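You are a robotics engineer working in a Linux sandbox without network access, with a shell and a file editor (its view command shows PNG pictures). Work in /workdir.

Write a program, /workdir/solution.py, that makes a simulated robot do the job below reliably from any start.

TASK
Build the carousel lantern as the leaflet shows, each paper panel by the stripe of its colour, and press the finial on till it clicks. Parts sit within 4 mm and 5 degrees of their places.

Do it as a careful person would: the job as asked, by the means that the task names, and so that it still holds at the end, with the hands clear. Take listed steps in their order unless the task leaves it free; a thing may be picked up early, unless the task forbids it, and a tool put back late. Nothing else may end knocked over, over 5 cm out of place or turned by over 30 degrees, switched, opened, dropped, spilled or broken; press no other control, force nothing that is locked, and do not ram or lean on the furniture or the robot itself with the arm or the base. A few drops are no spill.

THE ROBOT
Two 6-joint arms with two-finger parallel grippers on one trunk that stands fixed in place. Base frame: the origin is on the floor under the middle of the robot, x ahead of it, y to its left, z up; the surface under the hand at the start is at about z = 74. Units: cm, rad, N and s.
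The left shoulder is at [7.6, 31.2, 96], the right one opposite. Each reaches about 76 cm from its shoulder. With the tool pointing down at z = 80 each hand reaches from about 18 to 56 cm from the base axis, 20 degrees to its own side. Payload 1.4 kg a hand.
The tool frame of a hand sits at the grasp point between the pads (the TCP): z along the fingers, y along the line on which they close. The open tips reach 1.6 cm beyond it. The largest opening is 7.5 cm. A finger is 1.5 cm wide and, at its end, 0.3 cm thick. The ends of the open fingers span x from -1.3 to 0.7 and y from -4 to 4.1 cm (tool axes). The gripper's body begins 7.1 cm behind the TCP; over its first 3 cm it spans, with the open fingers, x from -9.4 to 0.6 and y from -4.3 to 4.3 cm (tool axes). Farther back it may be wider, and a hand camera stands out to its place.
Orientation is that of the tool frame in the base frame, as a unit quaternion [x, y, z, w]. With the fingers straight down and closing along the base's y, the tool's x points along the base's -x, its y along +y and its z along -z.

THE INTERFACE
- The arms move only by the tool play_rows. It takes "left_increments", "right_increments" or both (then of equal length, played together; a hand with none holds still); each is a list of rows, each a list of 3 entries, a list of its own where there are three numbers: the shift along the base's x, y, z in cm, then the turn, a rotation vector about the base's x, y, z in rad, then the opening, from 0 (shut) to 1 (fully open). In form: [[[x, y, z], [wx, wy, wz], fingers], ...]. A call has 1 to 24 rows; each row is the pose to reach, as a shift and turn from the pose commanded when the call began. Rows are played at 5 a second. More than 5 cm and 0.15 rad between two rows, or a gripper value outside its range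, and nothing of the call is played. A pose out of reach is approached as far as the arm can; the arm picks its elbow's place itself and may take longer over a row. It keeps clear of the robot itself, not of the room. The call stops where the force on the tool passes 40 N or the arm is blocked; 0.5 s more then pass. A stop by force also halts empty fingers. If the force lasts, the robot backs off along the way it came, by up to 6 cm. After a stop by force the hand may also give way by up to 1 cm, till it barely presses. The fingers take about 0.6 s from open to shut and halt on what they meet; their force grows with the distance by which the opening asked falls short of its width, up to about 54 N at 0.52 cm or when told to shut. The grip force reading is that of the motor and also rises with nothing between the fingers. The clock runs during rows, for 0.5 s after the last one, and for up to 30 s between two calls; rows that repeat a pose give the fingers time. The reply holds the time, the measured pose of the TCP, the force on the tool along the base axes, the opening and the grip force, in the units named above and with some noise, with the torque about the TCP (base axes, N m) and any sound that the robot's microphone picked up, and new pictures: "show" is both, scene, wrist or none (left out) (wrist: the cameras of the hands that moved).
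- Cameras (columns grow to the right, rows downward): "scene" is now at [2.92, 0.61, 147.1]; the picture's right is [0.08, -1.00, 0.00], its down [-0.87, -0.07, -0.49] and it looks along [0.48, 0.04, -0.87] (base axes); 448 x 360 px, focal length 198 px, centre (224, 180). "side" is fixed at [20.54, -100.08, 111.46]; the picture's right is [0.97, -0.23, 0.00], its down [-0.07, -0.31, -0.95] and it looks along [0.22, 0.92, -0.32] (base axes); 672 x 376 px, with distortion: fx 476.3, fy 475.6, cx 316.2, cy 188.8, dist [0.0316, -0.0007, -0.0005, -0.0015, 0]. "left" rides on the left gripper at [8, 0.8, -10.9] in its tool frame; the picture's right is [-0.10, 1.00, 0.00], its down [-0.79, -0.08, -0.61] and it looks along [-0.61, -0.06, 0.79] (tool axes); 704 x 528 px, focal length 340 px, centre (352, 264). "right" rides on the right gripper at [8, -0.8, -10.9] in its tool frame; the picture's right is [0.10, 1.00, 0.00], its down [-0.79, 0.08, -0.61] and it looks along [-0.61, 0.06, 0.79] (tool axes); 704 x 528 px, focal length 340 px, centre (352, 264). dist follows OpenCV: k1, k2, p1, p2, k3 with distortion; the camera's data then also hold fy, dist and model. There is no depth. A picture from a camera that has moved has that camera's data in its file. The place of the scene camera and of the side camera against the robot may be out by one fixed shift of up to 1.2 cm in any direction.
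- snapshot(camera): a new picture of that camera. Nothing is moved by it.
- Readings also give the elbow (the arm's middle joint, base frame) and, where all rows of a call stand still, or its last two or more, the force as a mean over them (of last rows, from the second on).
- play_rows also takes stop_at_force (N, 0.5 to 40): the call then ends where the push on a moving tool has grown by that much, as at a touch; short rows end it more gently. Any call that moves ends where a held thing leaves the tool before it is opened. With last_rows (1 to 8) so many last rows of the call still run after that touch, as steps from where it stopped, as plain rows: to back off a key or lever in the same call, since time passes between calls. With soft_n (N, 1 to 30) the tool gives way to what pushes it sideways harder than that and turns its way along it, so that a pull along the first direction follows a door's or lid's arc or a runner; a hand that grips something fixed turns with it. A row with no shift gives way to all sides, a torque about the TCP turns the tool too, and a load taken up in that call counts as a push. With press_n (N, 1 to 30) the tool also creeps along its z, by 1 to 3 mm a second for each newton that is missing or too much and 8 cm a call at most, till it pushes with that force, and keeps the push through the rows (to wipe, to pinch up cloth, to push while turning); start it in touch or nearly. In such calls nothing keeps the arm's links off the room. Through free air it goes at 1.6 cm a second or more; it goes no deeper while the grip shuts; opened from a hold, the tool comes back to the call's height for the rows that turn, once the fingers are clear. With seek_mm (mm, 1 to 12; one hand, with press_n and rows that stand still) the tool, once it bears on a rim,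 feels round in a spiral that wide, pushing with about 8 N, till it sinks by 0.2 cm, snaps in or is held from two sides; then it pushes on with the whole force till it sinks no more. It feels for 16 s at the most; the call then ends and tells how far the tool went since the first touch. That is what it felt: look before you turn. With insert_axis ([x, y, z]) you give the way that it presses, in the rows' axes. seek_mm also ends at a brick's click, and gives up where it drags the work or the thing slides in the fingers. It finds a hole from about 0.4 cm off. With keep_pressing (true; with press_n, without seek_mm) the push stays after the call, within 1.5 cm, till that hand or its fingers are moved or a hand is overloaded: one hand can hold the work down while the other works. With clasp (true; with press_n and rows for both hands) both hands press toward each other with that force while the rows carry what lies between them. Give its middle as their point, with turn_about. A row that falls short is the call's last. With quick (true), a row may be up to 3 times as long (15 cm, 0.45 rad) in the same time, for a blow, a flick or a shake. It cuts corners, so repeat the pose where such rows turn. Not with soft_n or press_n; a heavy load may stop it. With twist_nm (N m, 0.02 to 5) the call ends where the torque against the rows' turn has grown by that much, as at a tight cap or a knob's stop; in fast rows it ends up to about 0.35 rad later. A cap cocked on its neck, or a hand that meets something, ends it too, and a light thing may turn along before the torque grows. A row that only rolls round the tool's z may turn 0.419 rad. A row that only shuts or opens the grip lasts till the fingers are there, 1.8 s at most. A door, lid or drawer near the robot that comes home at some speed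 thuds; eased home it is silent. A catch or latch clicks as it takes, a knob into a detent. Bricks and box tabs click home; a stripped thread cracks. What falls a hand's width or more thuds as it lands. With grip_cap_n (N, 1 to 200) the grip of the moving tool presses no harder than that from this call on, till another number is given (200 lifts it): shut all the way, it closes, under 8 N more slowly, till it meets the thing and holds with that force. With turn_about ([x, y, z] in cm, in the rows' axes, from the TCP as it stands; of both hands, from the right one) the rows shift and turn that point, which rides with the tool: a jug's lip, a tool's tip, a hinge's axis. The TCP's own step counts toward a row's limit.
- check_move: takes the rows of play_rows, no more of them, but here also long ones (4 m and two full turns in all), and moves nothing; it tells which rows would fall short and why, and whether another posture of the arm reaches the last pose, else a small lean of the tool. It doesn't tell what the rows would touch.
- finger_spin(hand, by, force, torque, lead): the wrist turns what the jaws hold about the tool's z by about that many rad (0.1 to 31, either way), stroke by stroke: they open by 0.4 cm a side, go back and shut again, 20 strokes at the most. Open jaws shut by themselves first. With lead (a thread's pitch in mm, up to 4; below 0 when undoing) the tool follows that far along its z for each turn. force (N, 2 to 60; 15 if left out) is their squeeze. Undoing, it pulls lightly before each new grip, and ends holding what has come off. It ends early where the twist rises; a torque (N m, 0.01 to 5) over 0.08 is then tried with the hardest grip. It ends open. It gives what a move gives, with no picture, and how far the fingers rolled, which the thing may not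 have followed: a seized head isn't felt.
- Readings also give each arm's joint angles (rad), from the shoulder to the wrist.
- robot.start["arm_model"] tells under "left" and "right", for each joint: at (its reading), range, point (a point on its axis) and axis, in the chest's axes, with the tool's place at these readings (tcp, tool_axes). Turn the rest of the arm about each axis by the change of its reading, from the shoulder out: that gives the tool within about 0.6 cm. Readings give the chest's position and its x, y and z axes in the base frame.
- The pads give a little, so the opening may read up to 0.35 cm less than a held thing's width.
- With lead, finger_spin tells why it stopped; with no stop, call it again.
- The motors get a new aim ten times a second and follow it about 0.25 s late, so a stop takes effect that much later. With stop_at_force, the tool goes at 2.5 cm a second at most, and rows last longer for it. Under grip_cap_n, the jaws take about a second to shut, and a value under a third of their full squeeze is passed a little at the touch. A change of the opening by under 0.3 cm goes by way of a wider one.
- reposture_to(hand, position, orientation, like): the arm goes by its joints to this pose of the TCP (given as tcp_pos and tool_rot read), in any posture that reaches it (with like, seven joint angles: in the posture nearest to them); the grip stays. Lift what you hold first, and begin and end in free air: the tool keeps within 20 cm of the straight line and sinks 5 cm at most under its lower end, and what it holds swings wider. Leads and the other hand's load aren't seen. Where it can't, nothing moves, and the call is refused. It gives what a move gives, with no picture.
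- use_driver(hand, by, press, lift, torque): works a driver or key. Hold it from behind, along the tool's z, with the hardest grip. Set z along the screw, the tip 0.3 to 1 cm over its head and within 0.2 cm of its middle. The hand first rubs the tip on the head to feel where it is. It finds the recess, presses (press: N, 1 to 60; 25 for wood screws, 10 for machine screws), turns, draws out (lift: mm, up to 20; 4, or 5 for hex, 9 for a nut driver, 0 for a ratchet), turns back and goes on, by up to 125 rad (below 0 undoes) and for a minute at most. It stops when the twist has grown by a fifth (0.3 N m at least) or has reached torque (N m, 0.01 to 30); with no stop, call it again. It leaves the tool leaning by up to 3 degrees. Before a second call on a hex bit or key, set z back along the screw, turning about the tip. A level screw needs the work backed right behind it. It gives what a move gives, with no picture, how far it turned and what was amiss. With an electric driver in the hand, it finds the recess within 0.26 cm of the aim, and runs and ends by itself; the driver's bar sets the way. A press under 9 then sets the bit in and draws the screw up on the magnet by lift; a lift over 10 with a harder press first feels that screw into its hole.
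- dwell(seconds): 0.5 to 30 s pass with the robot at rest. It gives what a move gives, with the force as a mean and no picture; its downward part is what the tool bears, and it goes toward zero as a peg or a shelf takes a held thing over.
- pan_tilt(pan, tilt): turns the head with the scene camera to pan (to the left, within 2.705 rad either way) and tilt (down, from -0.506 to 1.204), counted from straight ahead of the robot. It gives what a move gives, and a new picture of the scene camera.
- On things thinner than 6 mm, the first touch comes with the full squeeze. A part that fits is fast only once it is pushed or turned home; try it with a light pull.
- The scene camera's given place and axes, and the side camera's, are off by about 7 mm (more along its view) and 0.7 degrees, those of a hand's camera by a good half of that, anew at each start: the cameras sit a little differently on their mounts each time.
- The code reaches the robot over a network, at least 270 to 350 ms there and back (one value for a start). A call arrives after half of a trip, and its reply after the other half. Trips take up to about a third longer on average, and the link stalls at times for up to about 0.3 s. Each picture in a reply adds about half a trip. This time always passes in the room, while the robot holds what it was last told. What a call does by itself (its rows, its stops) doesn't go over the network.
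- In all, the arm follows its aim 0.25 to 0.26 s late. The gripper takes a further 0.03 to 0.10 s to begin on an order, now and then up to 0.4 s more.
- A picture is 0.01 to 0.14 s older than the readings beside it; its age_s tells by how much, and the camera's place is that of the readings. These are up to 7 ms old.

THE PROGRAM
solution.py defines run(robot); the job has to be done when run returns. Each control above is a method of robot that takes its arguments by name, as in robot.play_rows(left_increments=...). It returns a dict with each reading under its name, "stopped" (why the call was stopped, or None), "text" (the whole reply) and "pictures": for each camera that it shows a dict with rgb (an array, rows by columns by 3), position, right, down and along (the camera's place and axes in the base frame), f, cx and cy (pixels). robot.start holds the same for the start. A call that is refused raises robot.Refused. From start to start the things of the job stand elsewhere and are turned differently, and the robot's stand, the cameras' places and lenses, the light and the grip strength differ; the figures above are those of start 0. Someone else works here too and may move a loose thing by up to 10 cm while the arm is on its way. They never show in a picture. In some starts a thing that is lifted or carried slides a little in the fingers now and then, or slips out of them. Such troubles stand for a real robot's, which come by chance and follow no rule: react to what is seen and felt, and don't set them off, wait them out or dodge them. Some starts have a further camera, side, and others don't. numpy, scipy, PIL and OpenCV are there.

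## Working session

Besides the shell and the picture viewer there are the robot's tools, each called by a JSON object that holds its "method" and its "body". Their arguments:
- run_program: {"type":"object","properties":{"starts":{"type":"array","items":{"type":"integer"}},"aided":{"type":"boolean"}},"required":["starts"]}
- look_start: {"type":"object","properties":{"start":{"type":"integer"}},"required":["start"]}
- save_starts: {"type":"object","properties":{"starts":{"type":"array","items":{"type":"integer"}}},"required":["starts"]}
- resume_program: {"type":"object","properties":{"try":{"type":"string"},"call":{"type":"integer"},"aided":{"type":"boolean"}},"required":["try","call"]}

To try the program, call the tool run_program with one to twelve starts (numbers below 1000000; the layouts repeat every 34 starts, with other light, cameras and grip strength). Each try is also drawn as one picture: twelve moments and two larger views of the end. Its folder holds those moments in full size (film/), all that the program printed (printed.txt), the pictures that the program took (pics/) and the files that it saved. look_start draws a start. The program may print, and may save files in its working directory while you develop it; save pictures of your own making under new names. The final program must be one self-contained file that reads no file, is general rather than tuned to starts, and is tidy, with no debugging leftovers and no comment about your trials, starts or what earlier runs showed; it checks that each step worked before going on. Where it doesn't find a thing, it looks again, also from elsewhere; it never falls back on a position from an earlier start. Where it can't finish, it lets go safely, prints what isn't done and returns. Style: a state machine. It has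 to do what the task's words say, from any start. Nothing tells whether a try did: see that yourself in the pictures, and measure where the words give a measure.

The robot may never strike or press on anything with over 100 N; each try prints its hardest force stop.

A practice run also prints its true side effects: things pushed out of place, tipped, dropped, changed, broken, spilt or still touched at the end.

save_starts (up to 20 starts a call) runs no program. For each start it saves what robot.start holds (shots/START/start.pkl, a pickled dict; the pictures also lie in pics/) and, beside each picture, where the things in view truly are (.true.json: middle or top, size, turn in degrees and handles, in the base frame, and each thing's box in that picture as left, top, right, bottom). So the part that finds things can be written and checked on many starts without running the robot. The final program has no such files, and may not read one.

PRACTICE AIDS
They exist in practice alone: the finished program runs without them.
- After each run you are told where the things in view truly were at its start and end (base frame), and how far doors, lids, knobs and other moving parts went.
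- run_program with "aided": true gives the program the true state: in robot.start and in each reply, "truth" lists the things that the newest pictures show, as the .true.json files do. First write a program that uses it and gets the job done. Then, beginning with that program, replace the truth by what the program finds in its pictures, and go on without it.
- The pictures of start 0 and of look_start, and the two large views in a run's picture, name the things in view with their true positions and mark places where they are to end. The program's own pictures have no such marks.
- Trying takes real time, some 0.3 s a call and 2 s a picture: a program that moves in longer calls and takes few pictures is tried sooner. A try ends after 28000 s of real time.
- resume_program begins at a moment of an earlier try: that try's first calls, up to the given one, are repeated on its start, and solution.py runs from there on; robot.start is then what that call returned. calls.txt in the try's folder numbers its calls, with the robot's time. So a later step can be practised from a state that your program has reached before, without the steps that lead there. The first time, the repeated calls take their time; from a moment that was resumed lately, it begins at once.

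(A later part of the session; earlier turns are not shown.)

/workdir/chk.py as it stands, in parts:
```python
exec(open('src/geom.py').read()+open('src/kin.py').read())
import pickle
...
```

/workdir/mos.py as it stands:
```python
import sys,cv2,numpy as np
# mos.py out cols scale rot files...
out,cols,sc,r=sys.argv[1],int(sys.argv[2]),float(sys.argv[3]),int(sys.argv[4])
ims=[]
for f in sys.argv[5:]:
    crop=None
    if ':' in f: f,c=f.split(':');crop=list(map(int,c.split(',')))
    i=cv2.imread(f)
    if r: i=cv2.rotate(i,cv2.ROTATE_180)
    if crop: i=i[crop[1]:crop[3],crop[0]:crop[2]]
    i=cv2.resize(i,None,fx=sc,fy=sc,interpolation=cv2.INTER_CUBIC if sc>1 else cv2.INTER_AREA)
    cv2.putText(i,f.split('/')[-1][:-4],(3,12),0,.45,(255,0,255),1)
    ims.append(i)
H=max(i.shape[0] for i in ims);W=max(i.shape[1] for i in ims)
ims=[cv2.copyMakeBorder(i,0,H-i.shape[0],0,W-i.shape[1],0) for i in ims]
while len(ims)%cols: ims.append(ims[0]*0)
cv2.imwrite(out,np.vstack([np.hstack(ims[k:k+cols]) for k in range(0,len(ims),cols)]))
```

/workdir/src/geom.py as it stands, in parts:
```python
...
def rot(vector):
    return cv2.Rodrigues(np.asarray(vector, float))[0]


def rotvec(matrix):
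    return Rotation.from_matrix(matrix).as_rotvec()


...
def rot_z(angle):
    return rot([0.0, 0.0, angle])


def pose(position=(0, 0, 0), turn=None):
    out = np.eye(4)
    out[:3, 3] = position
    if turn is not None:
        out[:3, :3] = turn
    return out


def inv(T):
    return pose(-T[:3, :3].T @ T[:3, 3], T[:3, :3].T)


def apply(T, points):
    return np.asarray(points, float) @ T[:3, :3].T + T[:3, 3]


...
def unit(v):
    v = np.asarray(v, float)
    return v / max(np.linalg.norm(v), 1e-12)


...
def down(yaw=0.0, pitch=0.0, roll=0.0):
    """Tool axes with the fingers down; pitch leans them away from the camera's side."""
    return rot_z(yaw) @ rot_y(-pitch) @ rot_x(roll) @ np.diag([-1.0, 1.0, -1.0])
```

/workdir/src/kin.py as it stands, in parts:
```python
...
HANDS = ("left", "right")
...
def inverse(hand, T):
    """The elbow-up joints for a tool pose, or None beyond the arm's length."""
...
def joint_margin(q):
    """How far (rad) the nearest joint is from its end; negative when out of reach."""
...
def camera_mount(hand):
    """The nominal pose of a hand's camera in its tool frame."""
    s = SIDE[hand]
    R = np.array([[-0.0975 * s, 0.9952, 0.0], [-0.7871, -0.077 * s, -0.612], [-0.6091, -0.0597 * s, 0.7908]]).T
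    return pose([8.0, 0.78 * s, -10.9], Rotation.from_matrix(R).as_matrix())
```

View /workdir/v/a.png

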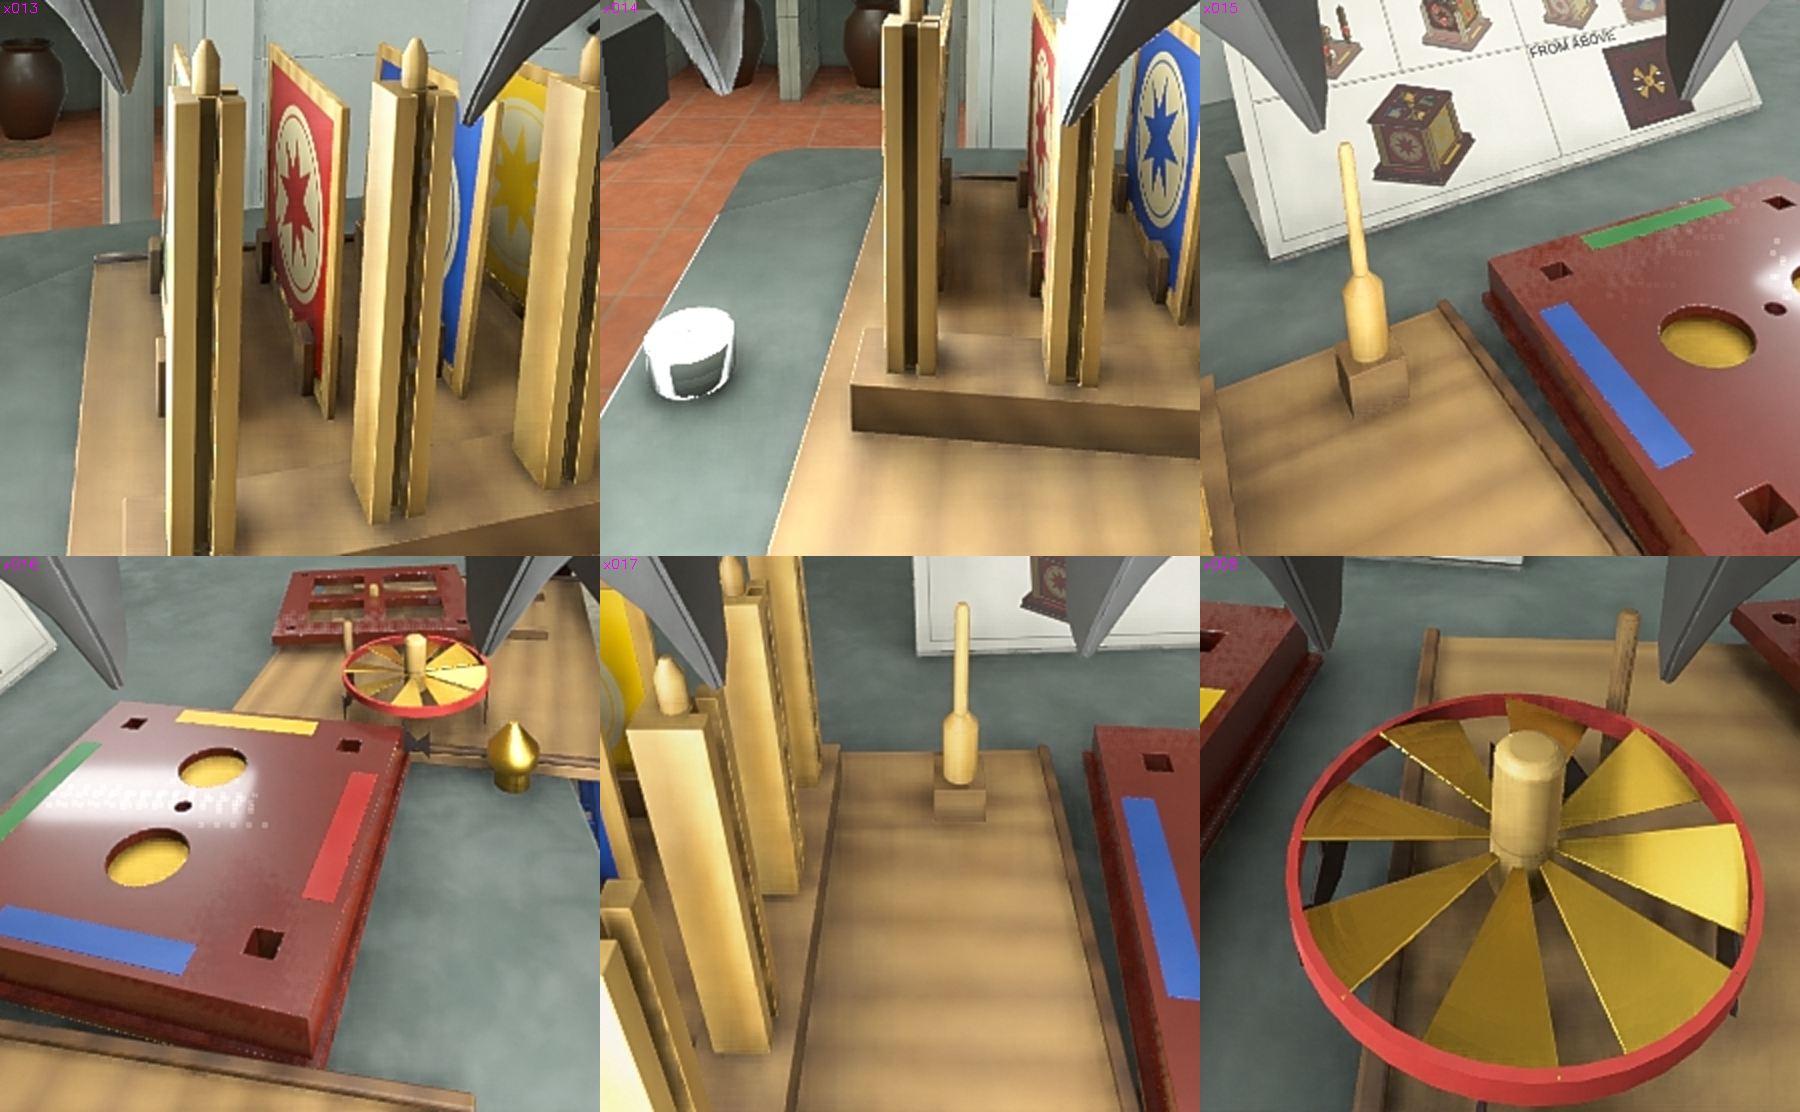

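View /workdir/v/b.png

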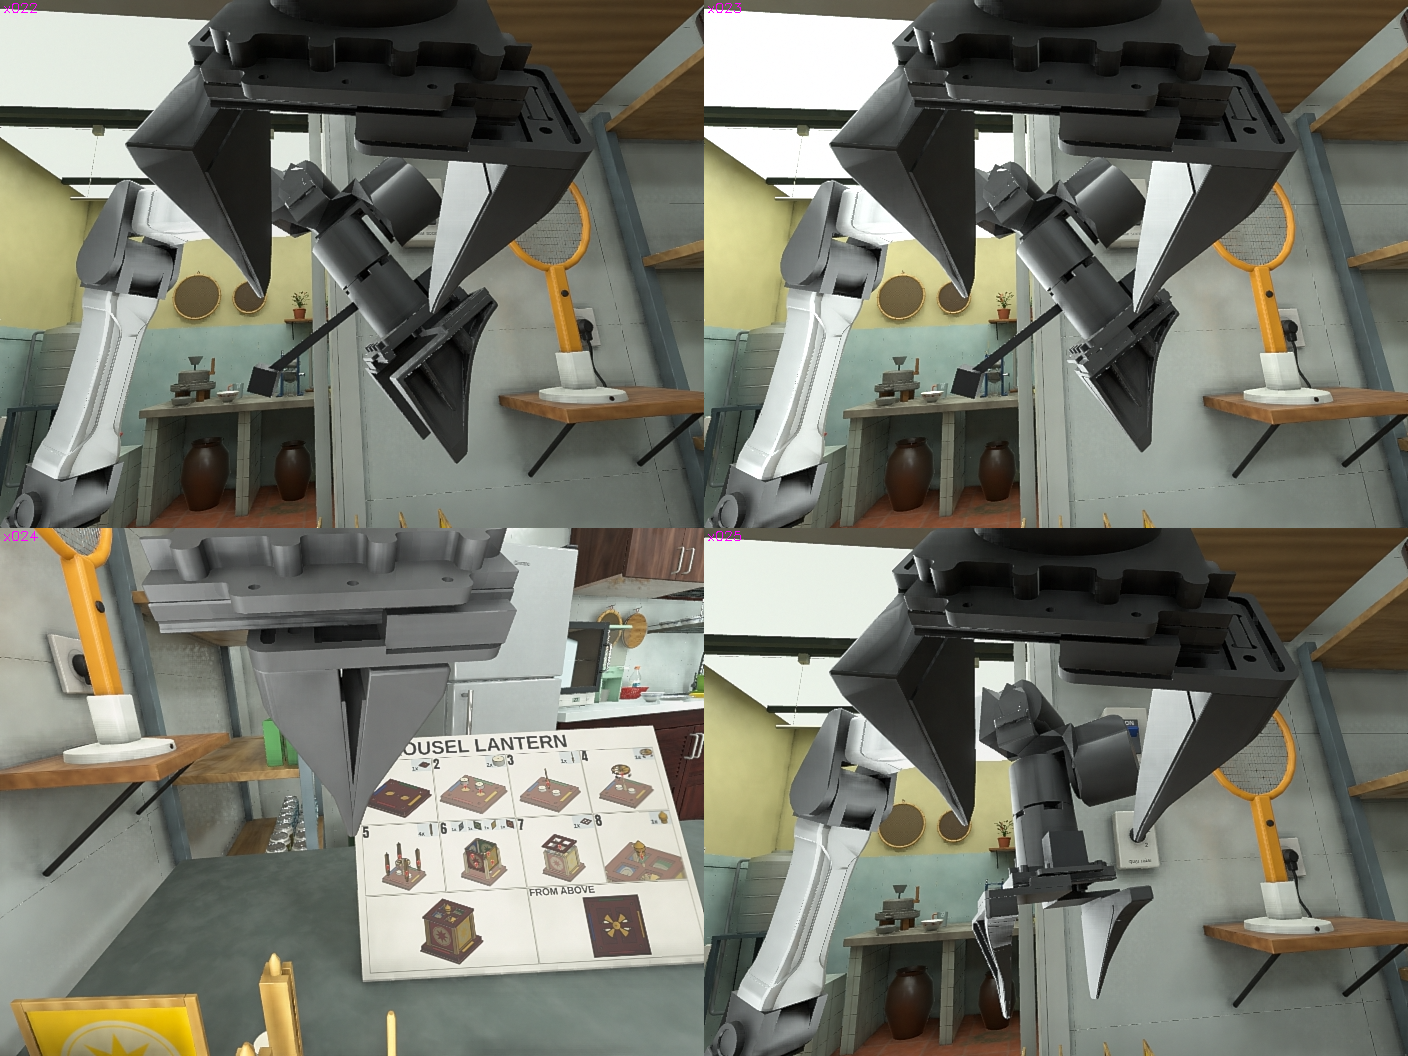

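```bash
cd /workdir; R=runs/004_start0; python3 mos.py v/a.png 2 1.3 1 $R/x000.png:0,150,704,528 $R/x004.png:0,150,704,528 $R/x007.png:0,150,704,528 $R/x010.png:0,150,704,528 $R/x011.png:0,150,704,528 $R/x018.png:0,150,704,528
```

```text
(no output)
```

View /workdir/v/a.png

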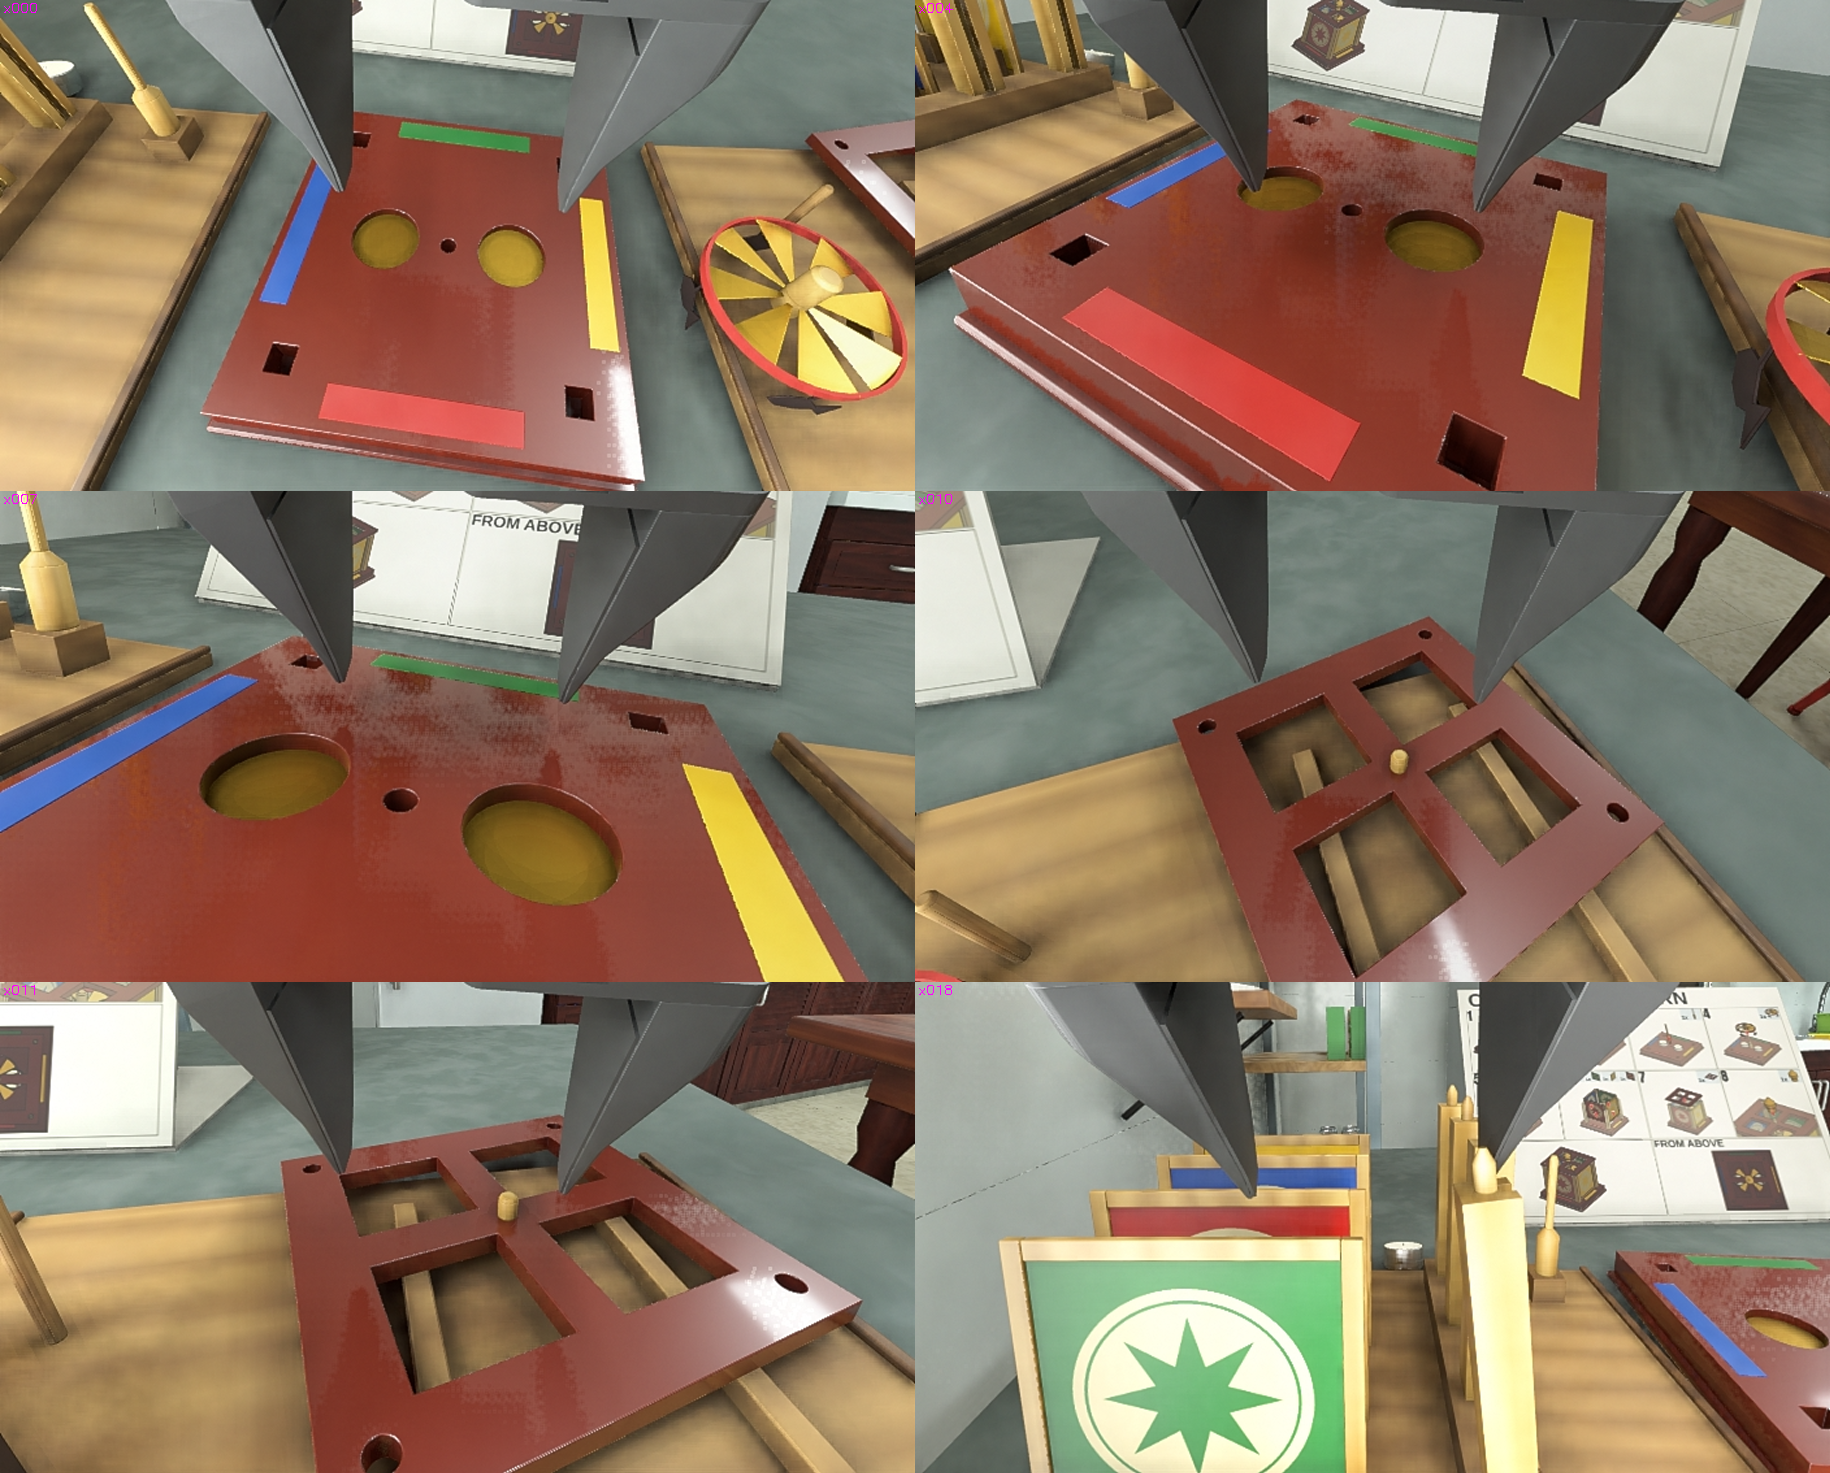

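```bash
cd /workdir; cat > ortho.py <<'E'
import pickle,numpy as np,cv2,sys
def ortho(p,z=74,sc=3):
    xs=np.arange(95,10,-1/sc);ys=np.arange(65,-75,-1/sc)
    X,Y=np.meshgrid(xs,ys,indexing='ij');P=np.stack([X,Y,X*0+z],-1)-p['position']
    d=P@p['along'];u=P@p['right']/d*p['f']+p['cx']-.5;v=P@p['down']/d*p['f']+p['cy']-.5
    im=cv2.remap(p['rgb'][:,:,::-1].copy(),u.astype('f'),v.astype('f'),cv2.INTER_CUBIC)
    for x in range(20,95,10): cv2.line(im,(0,int((95-x)*sc)),(12,int((95-x)*sc)),(255,255,0),1);cv2.putText(im,str(x),(12,int((95-x)*sc)+4),0,.35,(255,255,0),1)
    for x in (20,30): im[int((95-x)*sc),::4]=(255,255,0)
    return im
ims=[]
for s in map(int,sys.argv[1:]):
    im=ortho(pickle.load(open(f'shots/{s}/start.pkl','rb'))['pictures']['scene']);cv2.putText(im,str(s),(380,20),0,.7,(255,0,255),2);ims.append(im)
cv2.imwrite('v/a.png',np.vstack([np.hstack(ims[k:k+4]) for k in range(0,len(ims),4)]))
E
python3 ortho.py 0 7 8 13 15 16 17 19 21 22 24 26 29 30 31 33
```

```text
(no output)
```

View /workdir/v/a.png

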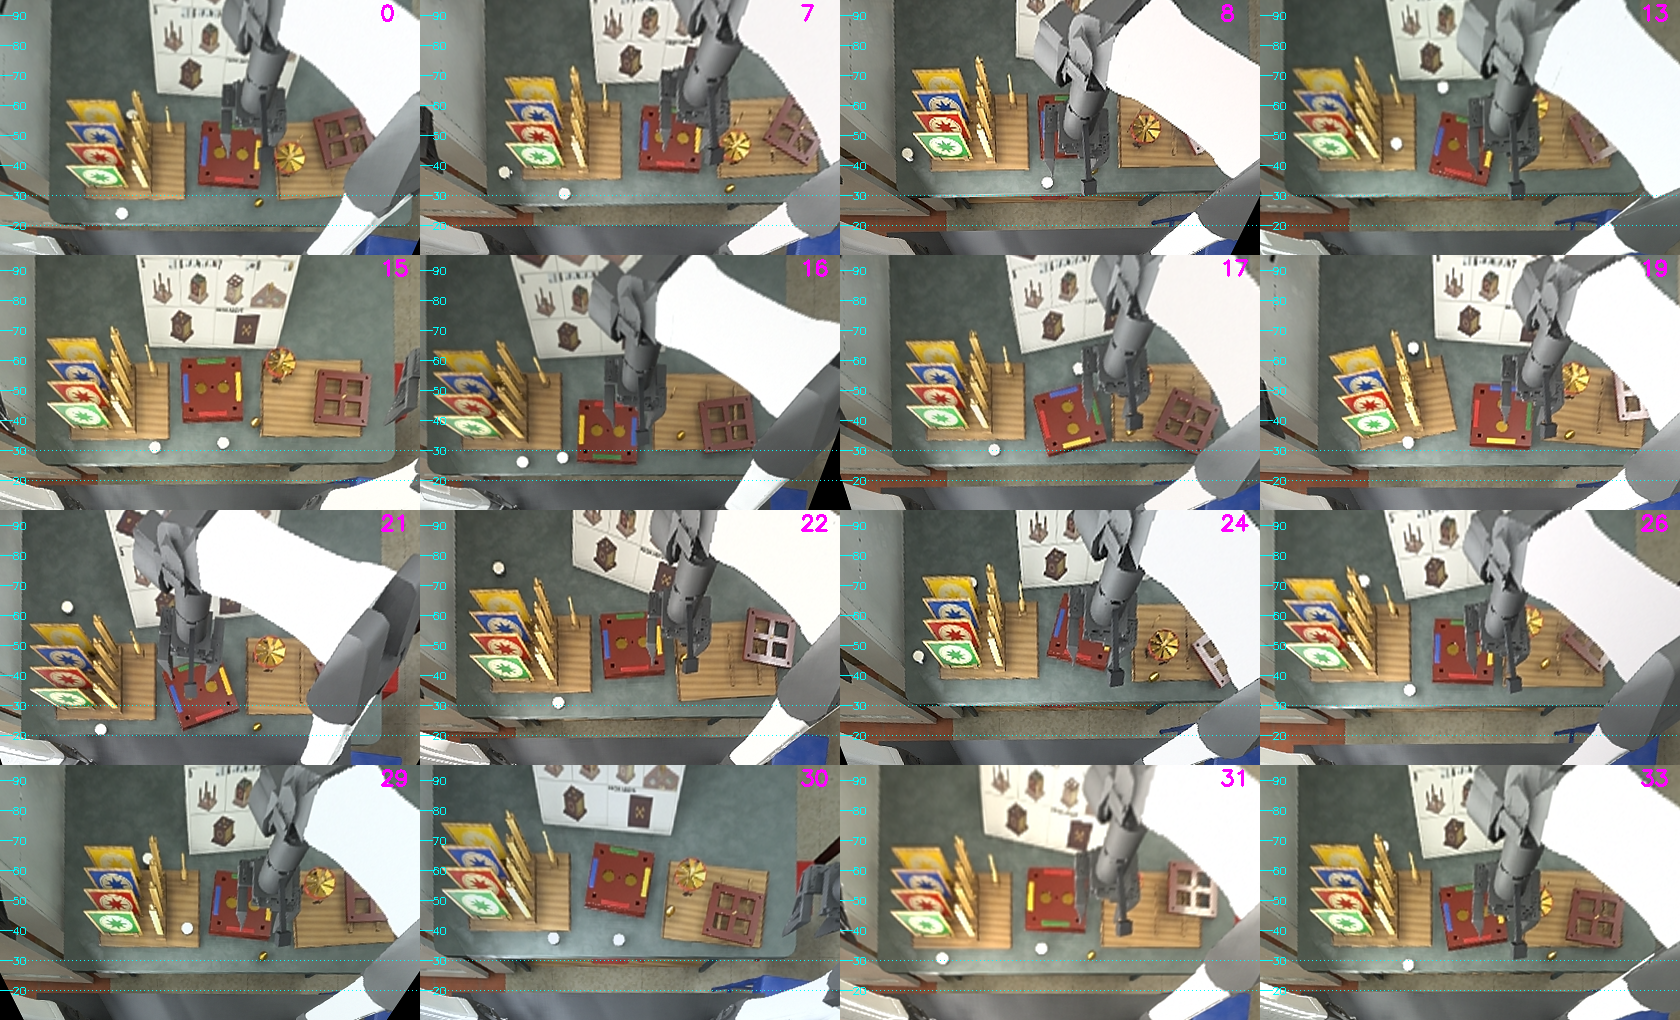

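```bash
cd /workdir; cat > reach1.py <<'E'
exec(open('src/geom.py').read()+open('src/kin.py').read())
D=math.radians
def best(h,P,yaws,zs,phis,offs):
    b=(-1,None)
    for yaw in yaws:
        for ph in phis:
            for o in offs:
                m=min(joint_margin(inverse(h,pose([P[0]-o*math.cos(yaw),P[1]-o*math.sin(yaw),z],down(yaw,D(ph))))) for z in zs)
                if m>b[0]: b=(m,(round(math.degrees(yaw)),ph,o))
    return b
print('pick panel (left)')
for y in (23,28,33,38,43):
    print(y,' | '.join('%d: %.2f %s'%(x,*best('left',(x,y),[D(90),D(-90)],[85.5,89.5],range(0,75,10),[0,4])) for x in (45,48,50.4,53,55.4,57,60.4)))
print('insert')
for bx in (34,38,42,46,50):
  for by in (-17,-10,-2):
    for byaw in (0,20,-20,45):
        s=''
        for k,n in enumerate(('back','left','front','right')):
            a=D(byaw+90*k);P=(bx+7*math.cos(a),by+7*math.sin(a))
            s+=' %s'%n
            for h in HANDS:
                s+=' %5.2f'%best(h,P,[a+D(90),a-D(90)],[88,95,101.5],range(0,61,10),[0,3])[0]
        print(bx,by,byaw,s.replace('-1.00','  -  '))
E
python3 reach1.py
```

```text
pick panel (left)
23 45: 0.48 (-90, 30, 0) | 48: 0.41 (-90, 30, 0) | 50: 0.34 (-90, 30, 0) | 53: 0.24 (-90, 30, 0) | 55: 0.10 (-90, 40, 0) | 57: -1.00 None | 60: -1.00 None
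28 45: 0.43 (90, 0, 4) | 48: 0.37 (90, 0, 4) | 50: 0.30 (90, 0, 4) | 53: 0.20 (90, 0, 4) | 55: 0.06 (90, 0, 4) | 57: -1.00 None | 60: -1.00 None
33 45: 0.43 (-90, 0, 0) | 48: 0.37 (-90, 0, 0) | 50: 0.30 (-90, 0, 0) | 53: 0.20 (-90, 0, 0) | 55: 0.06 (-90, 0, 0) | 57: -1.00 None | 60: -1.00 None
38 45: 0.49 (90, 30, 0) | 48: 0.42 (90, 30, 0) | 50: 0.35 (90, 40, 0) | 53: 0.26 (90, 40, 0) | 55: 0.13 (90, 40, 0) | 57: -0.09 (90, 50, 0) | 60: -1.00 None
43 45: 0.61 (90, 50, 0) | 48: 0.54 (90, 50, 0) | 50: 0.47 (90, 60, 0) | 53: 0.37 (90, 60, 0) | 55: 0.25 (90, 60, 0) | 57: 0.13 (90, 60, 0) | 60: -1.00 None
insert
34 -17 0  back  0.41  0.26 left  0.48  0.70 front  0.69  0.32 right   -    0.60
34 -17 20  back  0.60 -0.02 left   -    0.61 front  0.70  0.08 right   -    0.62
34 -17 -20  back   -    0.63 left  0.66  0.64 front  0.58  0.49 right  0.28  0.49
34 -17 45  back  0.70  0.15 left -0.04  0.61 front  0.58  0.22 right   -    0.72
34 -10 0  back  0.53  0.53 left  0.64  0.72 front  0.76  0.55 right  0.18  0.58
34 -10 20  back  0.71  0.02 left  0.14  0.72 front  0.77  0.18 right   -    0.64
34 -10 -20  back  0.18  0.73 left  0.76  0.52 front  0.64  0.58 right  0.53  0.56
34 -10 45  back  0.76 -0.09 left -0.03  0.64 front  0.74  0.12 right   -    0.74
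34 -2 0  back  0.61  0.61 left  0.74  0.61 front  0.74  0.69 right  0.51  0.69
34 -2 20  back  0.76  0.26 left  0.41  0.77 front  0.73  0.51 right  0.02  0.73
34 -2 -20  back  0.32  0.77 left  0.73  0.26 front  0.57  0.73 right  0.73  0.51
34 -2 45  back  0.75   -   left  0.02  0.74 front  0.73  0.06 right   -    0.74
38 -17 0  back  0.28  0.19 left  0.47  0.72 front  0.63  0.32 right   -    0.63
38 -17 20  back  0.52 -0.13 left   -    0.71 front  0.65  0.08 right   -    0.68
38 -17 -20  back   -    0.61 left  0.63  0.65 front  0.49  0.62 right  0.25  0.60
38 -17 45  back  0.65  0.21 left   -    0.63 front  0.55  0.34 right   -    0.72
38 -10 0  back  0.42  0.51 left  0.65  0.76 front  0.74  0.62 right  0.15  0.70
38 -10 20  back  0.63 -0.18 left  0.29  0.73 front  0.78  0.14 right   -    0.75
38 -10 -20  back   -    0.69 left  0.77  0.56 front  0.57  0.70 right  0.51  0.64
38 -10 45  back  0.76 -0.14 left -0.25  0.74 front  0.71  0.15 right   -    0.74
38 -2 0  back  0.50  0.51 left  0.73  0.61 front  0.73  0.74 right  0.50  0.74
38 -2 20  back  0.71  0.02 left  0.52  0.76 front  0.73  0.41 right  0.06  0.73
38 -2 -20  back  0.06  0.73 left  0.73  0.32 front  0.52  0.73 right  0.71  0.57
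38 -2 45  back  0.75   -   left -0.03  0.75 front  0.75  0.02 right   -    0.73
42 -17 0  back -0.00  0.08 left  0.44  0.74 front  0.56  0.31 right   -    0.74
42 -17 20  back  0.42   -   left   -    0.72 front  0.60  0.07 right   -    0.72
42 -17 -20  back   -    0.57 left  0.58  0.67 front  0.37  0.64 right  0.19  0.73
42 -17 45  back  0.58  0.28 left   -    0.73 front  0.50  0.51 right   -    0.74
42 -10 0  back  0.26  0.37 left  0.63  0.75 front  0.67  0.58 right  0.08  0.73
42 -10 20  back  0.54   -   left  0.37  0.73 front  0.73  0.08 right   -    0.73
42 -10 -20  back   -    0.63 left  0.72  0.54 front  0.47  0.71 right  0.48  0.74
42 -10 45  back  0.69 -0.23 left   -    0.75 front  0.67  0.21 right   -    0.74
42 -2 0  back  0.36  0.38 left  0.76  0.58 front  0.72  0.68 right  0.47  0.75
42 -2 20  back  0.62   -   left  0.56  0.75 front  0.78  0.29 right   -    0.73
42 -2 -20  back   -    0.64 left  0.78  0.26 front  0.45  0.74 right  0.68  0.63
42 -2 45  back  0.78   -   left -0.11  0.76 front  0.75 -0.01 right   -    0.76
46 -17 0  back   -   -0.16 left  0.39  0.77 front  0.47  0.28 right   -    0.73
46 -17 20  back  0.28   -   left   -    0.75 front  0.53  0.03 right   -    0.74
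46 -17 -20  back   -    0.48 left  0.52  0.65 front  0.19  0.73 right  0.07  0.72
46 -17 45  back  0.49  0.30 left   -    0.74 front  0.44  0.53 right   -    0.75
46 -10 0  back   -    0.16 left  0.58  0.71 front  0.58  0.53 right   -    0.74
46 -10 20  back  0.42   -   left  0.33  0.78 front  0.66  0.00 right   -    0.74
46 -10 -20  back   -    0.53 left  0.66  0.49 front  0.33  0.75 right  0.42  0.73
46 -10 45  back  0.62   -   left   -    0.74 front  0.62  0.31 right   -    0.77
46 -2 0  back  0.15  0.18 left  0.74  0.53 front  0.65  0.64 right  0.42  0.76
46 -2 20  back  0.51   -   left  0.57  0.71 front  0.77  0.14 right   -    0.77
46 -2 -20  back   -    0.53 left  0.78  0.18 front  0.29  0.76 right  0.63  0.64
46 -2 45  back  0.71   -   left -0.25  0.76 front  0.76 -0.03 right   -    0.74
50 -17 0  back   -     -   left  0.31  0.76 front  0.35  0.23 right   -    0.74
50 -17 20  back  0.00   -   left   -    0.76 front  0.44 -0.04 right   -    0.77
50 -17 -20  back   -    0.34 left  0.44  0.59 front   -    0.66 right   -    0.75
50 -17 45  back  0.39  0.15 left   -    0.74 front  0.36  0.57 right   -    0.67
50 -10 0  back   -     -   left  0.52  0.65 front  0.48  0.52 right   -    0.78
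50 -10 20  back  0.27   -   left  0.26  0.78 front  0.58 -0.12 right   -    0.75
50 -10 -20  back   -    0.40 left  0.59  0.42 front  0.09  0.74 right  0.35  0.76
50 -10 45  back  0.52   -   left   -    0.78 front  0.55  0.40 right   -    0.68
50 -2 0  back   -     -   left  0.68  0.47 front  0.56  0.57 right  0.35  0.74
50 -2 20  back  0.38   -   left  0.53  0.65 front  0.69 -0.04 right   -    0.75
50 -2 -20  back   -    0.41 left  0.71  0.00 front  0.08  0.73 right  0.57  0.63
50 -2 45  back  0.62   -   left   -    0.75 front  0.70 -0.04 right   -    0.65
```

```bash
cd /workdir; cat > dev.py <<'E'
# development helpers: simple edge fitter with free shape parameters
exec(open('/workdir/src/geom.py').read()+open('/workdir/src/kin.py').read())
import pickle,json,glob
from scipy.optimize import least_squares
np.set_printoptions(precision=3,suppress=True,linewidth=170)
def campose(p): return pose(p['position'],Rotation.from_matrix(np.array([p['right'],p['down'],p['along']]).T).as_matrix())
def load(run):
    log,calls=pickle.load(open(f'{run}/log.pkl','rb'))
    for i,l in enumerate(log):
        l['img']=cv2.imread(f'{run}/x{i:03d}.png');l['C']=campose(l['pic'])
        T=l.get('truth') or [];l['truth']=T['things'] if isinstance(T,dict) else T
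    return log,calls
def proj(P,f=340.,k=0.):
    x=P[...,:2]/P[...,2:];x=x*(1+k*(x**2).sum(-1,keepdims=True))
    return x*f+[351.5,263.5]
def seg(a,b,n):
    a,b=np.array(a,float),np.array(b,float);t=((np.arange(n)+.5)/n*.8+.1)[:,None]
    return a+(b-a)*t,np.tile(unit(b-a),(n,1))
def rect(x0,x1,y0,y1,z,n,m=None):
    c=[(x0,y0,z),(x1,y0,z),(x1,y1,z),(x0,y1,z)]
    return [seg(c[i],c[(i+1)%4],n if i%2==0 or m is None else m) for i in range(4)]
def circ(x,y,z,r,n,a0=0,a1=2*np.pi):
    a=a0+(np.arange(n)+.5)/n*(a1-a0)
    return np.c_[x+r*np.cos(a),y+r*np.sin(a),0*a+z],np.c_[-np.sin(a),np.cos(a),0*a]
def cat(L): return np.vstack([a for a,b in L]),np.vstack([b for a,b in L])
def turned(L,R): return [(a@R.T,b@R.T) for a,b in L]
def edges(img,uv,n,rng,sig):
    s=np.arange(-rng-1,rng+1.01,.5);t=np.c_[-n[:,1],n[:,0]]
    g=0
    for o in (-1,0,1):
        p=(uv+o*t)[:,None]+s[None,:,None]*n[:,None]
        g=g+cv2.remap(img,p[...,0].astype('f'),p[...,1].astype('f'),cv2.INTER_CUBIC)/3
    g=np.linalg.norm(g[:,2:]-g[:,:-2],axis=2);s=s[1:-1]
    pk=(g[:,1:-1]>=g[:,2:])&(g[:,1:-1]>g[:,:-2])
    sc=pk*np.sqrt(g[:,1:-1])*np.exp(-.5*(s[1:-1]/sig)**2)
    i=sc.argmax(1)+1;r=np.arange(len(i));a,b,c=g[r,i-1],g[r,i],g[r,i+1]
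    return s[i]+.25*(a-c)/np.minimum(a-2*b+c,-1e-6),(b>6)&(sc.max(1)>0)
def exp6(x): return pose(x[:3],rot(x[3:]))
def measure(img,M,P,Tn,rng,sig,mask=None,f=340.,k=0.):
    uv=proj(apply(M,P),f,k);d=proj(apply(M,P+.01*Tn),f,k)-uv;n=np.c_[-d[:,1],d[:,0]]/np.linalg.norm(d,axis=1)[:,None]
    s,ok=edges(img,uv,n,rng,sig)
    ok&=(uv[:,0]>4)&(uv[:,0]<699)&(uv[:,1]>4)&(uv[:,1]<523)&(apply(M,P)[:,2]>2)
    if mask is not None: ok&=~mask[np.clip(uv[:,1],0,527).astype(int),np.clip(uv[:,0],0,703).astype(int)]
    return uv+s[:,None]*n,n,ok
def fit(img,M,P,Tn,mask=None,sched=((10,6),(8,4),(5,3),(4,2),(3,1.5),(2,1),(2,1))):
    for rng,sig in sched:
        tg,n,ok=measure(img,M,P,Tn,rng,sig,mask)
        r=least_squares(lambda x:((proj(apply(M@exp6(x),P[ok]))-tg[ok])*n[ok]).sum(1),np.zeros(6),loss='cauchy',f_scale=sig/3,x_scale=[1,1,1,.1,.1,.1])
        M=M@exp6(r.x)
    return M,r.fun
def draw(img,M,P,sc=1,col=(255,255,0)):
    im=cv2.resize(img,None,fx=sc,fy=sc,interpolation=cv2.INTER_CUBIC) if sc!=1 else img.copy()
    Q=apply(M,P)
    for u,v in (proj(Q[Q[:,2]>1])+.5)*sc:
        if 0<=u<im.shape[1] and 0<=v<im.shape[0]: im[int(v),int(u)]=col
    return im
def gripmask(h):
    m=np.zeros((528,704),np.uint8)
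    pts=np.array([(120,0),(120,150),(255,305),(278,305),(278,115),(352,115),(352,165),(425,170),(420,320),(445,320),(560,210),(605,140),(560,0)])
    if h=='left': pts=np.array([(60,0),(60,150),(230,322),(268,322),(250,150),(345,150),(425,100),(425,305),(455,305),(610,130),(560,0)])
    cv2.fillPoly(m,[pts],1);m=cv2.dilate(m,np.ones((25,25)))
    return m[::-1,::-1]>0
E
cat > fitbase.py <<'E'
exec(open('dev.py').read())
names='slab sock sh s0 s1 sl wy wr hr sz'.split()
p0=np.array([9.5,7,.7,7.7,9.3,4.5,4.1,2,.45,0.02])
def basemodel(p):
    slab,sock,sh,s0,s1,sl,wy,wr,hr,sz=p
    L=[]
    for k in range(4):
        L+=turned([seg((slab,-slab,0),(slab,slab,0),20)]+rect(sock-sh,sock+sh,sock-sh,sock+sh,0,4)+rect(s0,s1,-sl,sl,sz,4,20),rot_z(k*np.pi/2))
    return cat(L+[circ(0,wy,0,wr,30),circ(0,-wy,0,wr,30),circ(0,0,0,hr,12)])
def tones(img):
    f=img.astype('f')+8;b,g,r=f[...,0],f[...,1],f[...,2]
    return dict(blue=(b>1.5*r)&(b>1.25*g),green=(g>1.35*r)&(g>1.3*b),yellow=(g>2*b)&(g>.7*r)&(r>170),red=(r>2*g)&(r>165))
def init(l,B,mask):
    tn={k:cv2.GaussianBlur(v.astype('f'),(0,0),4) for k,v in tones(l['img']).items()}
    pts={k:np.array([[8.5,y,0] for y in np.linspace(-4,4,9)])@rot_z(i*np.pi/2).T for i,k in enumerate(['green','blue','red','yellow'])}
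    M=inv(l['C'])@B;rs=np.random.RandomState(0);mu=np.zeros(6);S=np.diag([.6,.6,.6,.05,.05,.05])**2
    for it in range(8):
        X=rs.multivariate_normal(mu,S,1500);R=Rotation.from_rotvec(X[:,3:]).as_matrix();sc=0
        for k in pts:
            uv=proj(np.einsum('nij,pj->npi',R,apply(M,pts[k]))+X[:,None,:3])
            sc=sc+cv2.remap(np.where(mask,.4,tn[k]).astype('f'),uv[...,0].astype('f'),uv[...,1].astype('f'),1,borderValue=.4).sum(1)
        E=X[np.argsort(-sc)[:80]];mu=E.mean(0);S=np.cov(E.T)*1.3
    return exp6(mu)@M
if __name__=='__main__':
    log,calls=load('runs/004_start0')
    V=[]
    for i in [0,1,2,3,4,5,19,20,21]:
        l=log[i];t=[t for t in l['truth'] if t['name']=='lantern base'][0]
        B=pose(np.r_[t['centre'][:2],76.8],rot_z(math.radians(t['yaw']+90)));mask=gripmask(l['cam'])
        img=l['img'].astype('f');M,r=fit(img,init(l,B,mask),*basemodel(p0),mask)
        V.append([img,M,mask,l,B])
    p=p0.copy();f,k=340.,0.
    for rng,sig in ((6,4),(5,3),(4,2),(3,1.5),(2,1),(2,1)):
        P,Tn=basemodel(p);ms=[measure(v[0],v[1],P,Tn,rng,sig,v[2],f,k) for v in V]
        def res(x):
            P,_=basemodel(x[:10])
            return np.concatenate([((proj(apply(v[1]@exp6(x[12+6*j:18+6*j]),P[ok]),x[10],x[11])-tg[ok])*n[ok]).sum(1) for j,(v,(tg,n,ok)) in enumerate(zip(V,ms))]+[[(x[1]-7)*1e3]])
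        r=least_squares(res,np.r_[p,f,k,np.zeros(6*len(V))],loss='cauchy',f_scale=sig/3,x_scale='jac')
        p=r.x[:10];f,k=r.x[10:12]
        for j,v in enumerate(V): v[1]=v[1]@exp6(r.x[12+6*j:18+6*j])
        print(dict(zip(names,p.round(3).tolist())),f,k,np.median(abs(r.fun)))
    for v in V:
        h=v[3]['cam'];Tr=v[3]['C']@inv(camera_mount(h));Tt=v[4]@inv(v[1])@inv(camera_mount(h))
        print(h,'dp',Tt[:3,3]-Tr[:3,3],'dw',np.degrees(rotvec(Tt[:3,:3]@Tr[:3,:3].T)),'dq',np.degrees(inverse(h,Tt)-inverse(h,Tr)),'q',inverse(h,Tr))
    cv2.imwrite('v/a.png',np.vstack([np.hstack([draw(v[3]['img'],v[1],basemodel(p)[0])[:330,100:650][::-1,::-1] for v in V[k:k+3]]) for k in (0,3,6)]))
E
python3 fitbase.py
```

```text
{'slab': 9.573, 'sock': 7.0, 'sh': 0.633, 's0': 7.699, 's1': 9.118, 'sl': 4.506, 'wy': 3.666, 'wr': 1.855, 'hr': 0.429, 'sz': 0.043} 340.1606346472137 -0.0006985654598362992 0.24669292310221164
{'slab': 9.581, 'sock': 7.0, 'sh': 0.631, 's0': 7.695, 's1': 9.106, 'sl': 4.504, 'wy': 3.604, 'wr': 1.892, 'hr': 0.433, 'sz': 0.043} 340.54104130249317 -0.0011626014541750705 0.17746372743661218
{'slab': 9.586, 'sock': 7.0, 'sh': 0.631, 's0': 7.694, 's1': 9.104, 'sl': 4.504, 'wy': 3.602, 'wr': 1.895, 'hr': 0.433, 'sz': 0.049} 340.59185755001613 -0.0009087870985713332 0.1585911556380828
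{'slab': 9.586, 'sock': 7.0, 'sh': 0.631, 's0': 7.693, 's1': 9.104, 'sl': 4.505, 'wy': 3.602, 'wr': 1.895, 'hr': 0.432, 'sz': 0.05} 340.661636914539 -0.0006037586758843786 0.15043376880370835
{'slab': 9.586, 'sock': 7.0, 'sh': 0.631, 's0': 7.691, 's1': 9.103, 'sl': 4.507, 'wy': 3.602, 'wr': 1.895, 'hr': 0.432, 'sz': 0.051} 340.6879732186192 -0.0004801477892316839 0.14211839738223125
{'slab': 9.586, 'sock': 7.0, 'sh': 0.631, 's0': 7.691, 's1': 9.103, 'sl': 4.508, 'wy': 3.602, 'wr': 1.895, 'hr': 0.432, 'sz': 0.051} 340.65989482104084 -0.00048009034713803833 0.141707534942489
right dp [-0.468 -1.063  0.726] dw [-2.926  4.372 -2.761] dq [-0.95   2.611 -5.386  8.119 -0.679 -1.769] q [ 0.494  0.542  1.506  0.973 -0.057 -0.492]
right dp [-0.533 -1.396  0.352] dw [-2.842  4.419 -2.792] dq [-1.25   1.997 -4.172  7.478 -0.765 -1.42 ] q [ 0.494  0.545  1.656  0.693 -0.043 -0.141]
right dp [-0.441 -0.899  0.454] dw [-2.562  4.333 -2.749] dq [-0.745  2.628 -5.439  8.266 -0.438 -2.014] q [ 0.496  0.577  1.58   0.828 -0.209 -0.996]
right dp [-0.188 -1.682  0.388] dw [-2.95   4.634 -2.764] dq [-1.836  2.75  -5.161  7.716 -0.847 -0.845] q [0.448 0.51  1.663 0.802 0.17  0.753]
right dp [-0.548 -1.653 -0.559] dw [-2.116  4.814 -3.03 ] dq [-1.822  1.385 -2.515  6.474 -0.231 -1.255] q [ 0.505  0.361  2.151  0.085 -0.079 -0.126]
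right dp [-0.665 -1.162 -0.063] dw [-2.207  4.422 -2.677] dq [-0.907  1.598 -3.571  7.244 -0.52  -1.727] q [ 0.493  0.56   1.767  0.41  -0.187 -0.44 ]
left dp [-0.178 -0.361  0.153] dw [ 0.23  -1.025  1.982] dq [-1.111 -0.141  0.006 -0.356  2.305  2.26 ] q [-0.839  0.406  1.636  0.598 -0.014 -0.019]
left dp [-0.133 -0.376  0.115] dw [-0.217 -1.195  1.818] dq [-0.978  0.045 -0.021 -0.421  2.168  2.017] q [-0.952  0.516  1.643  0.447  0.215  0.364]
left dp [-0.409 -0.407  0.059] dw [ 1.05  -1.066  1.715] dq [-1.327 -0.335  0.427 -0.622  2.451  2.392] q [-0.754  0.725  1.201  0.869 -0.227 -0.596]
```

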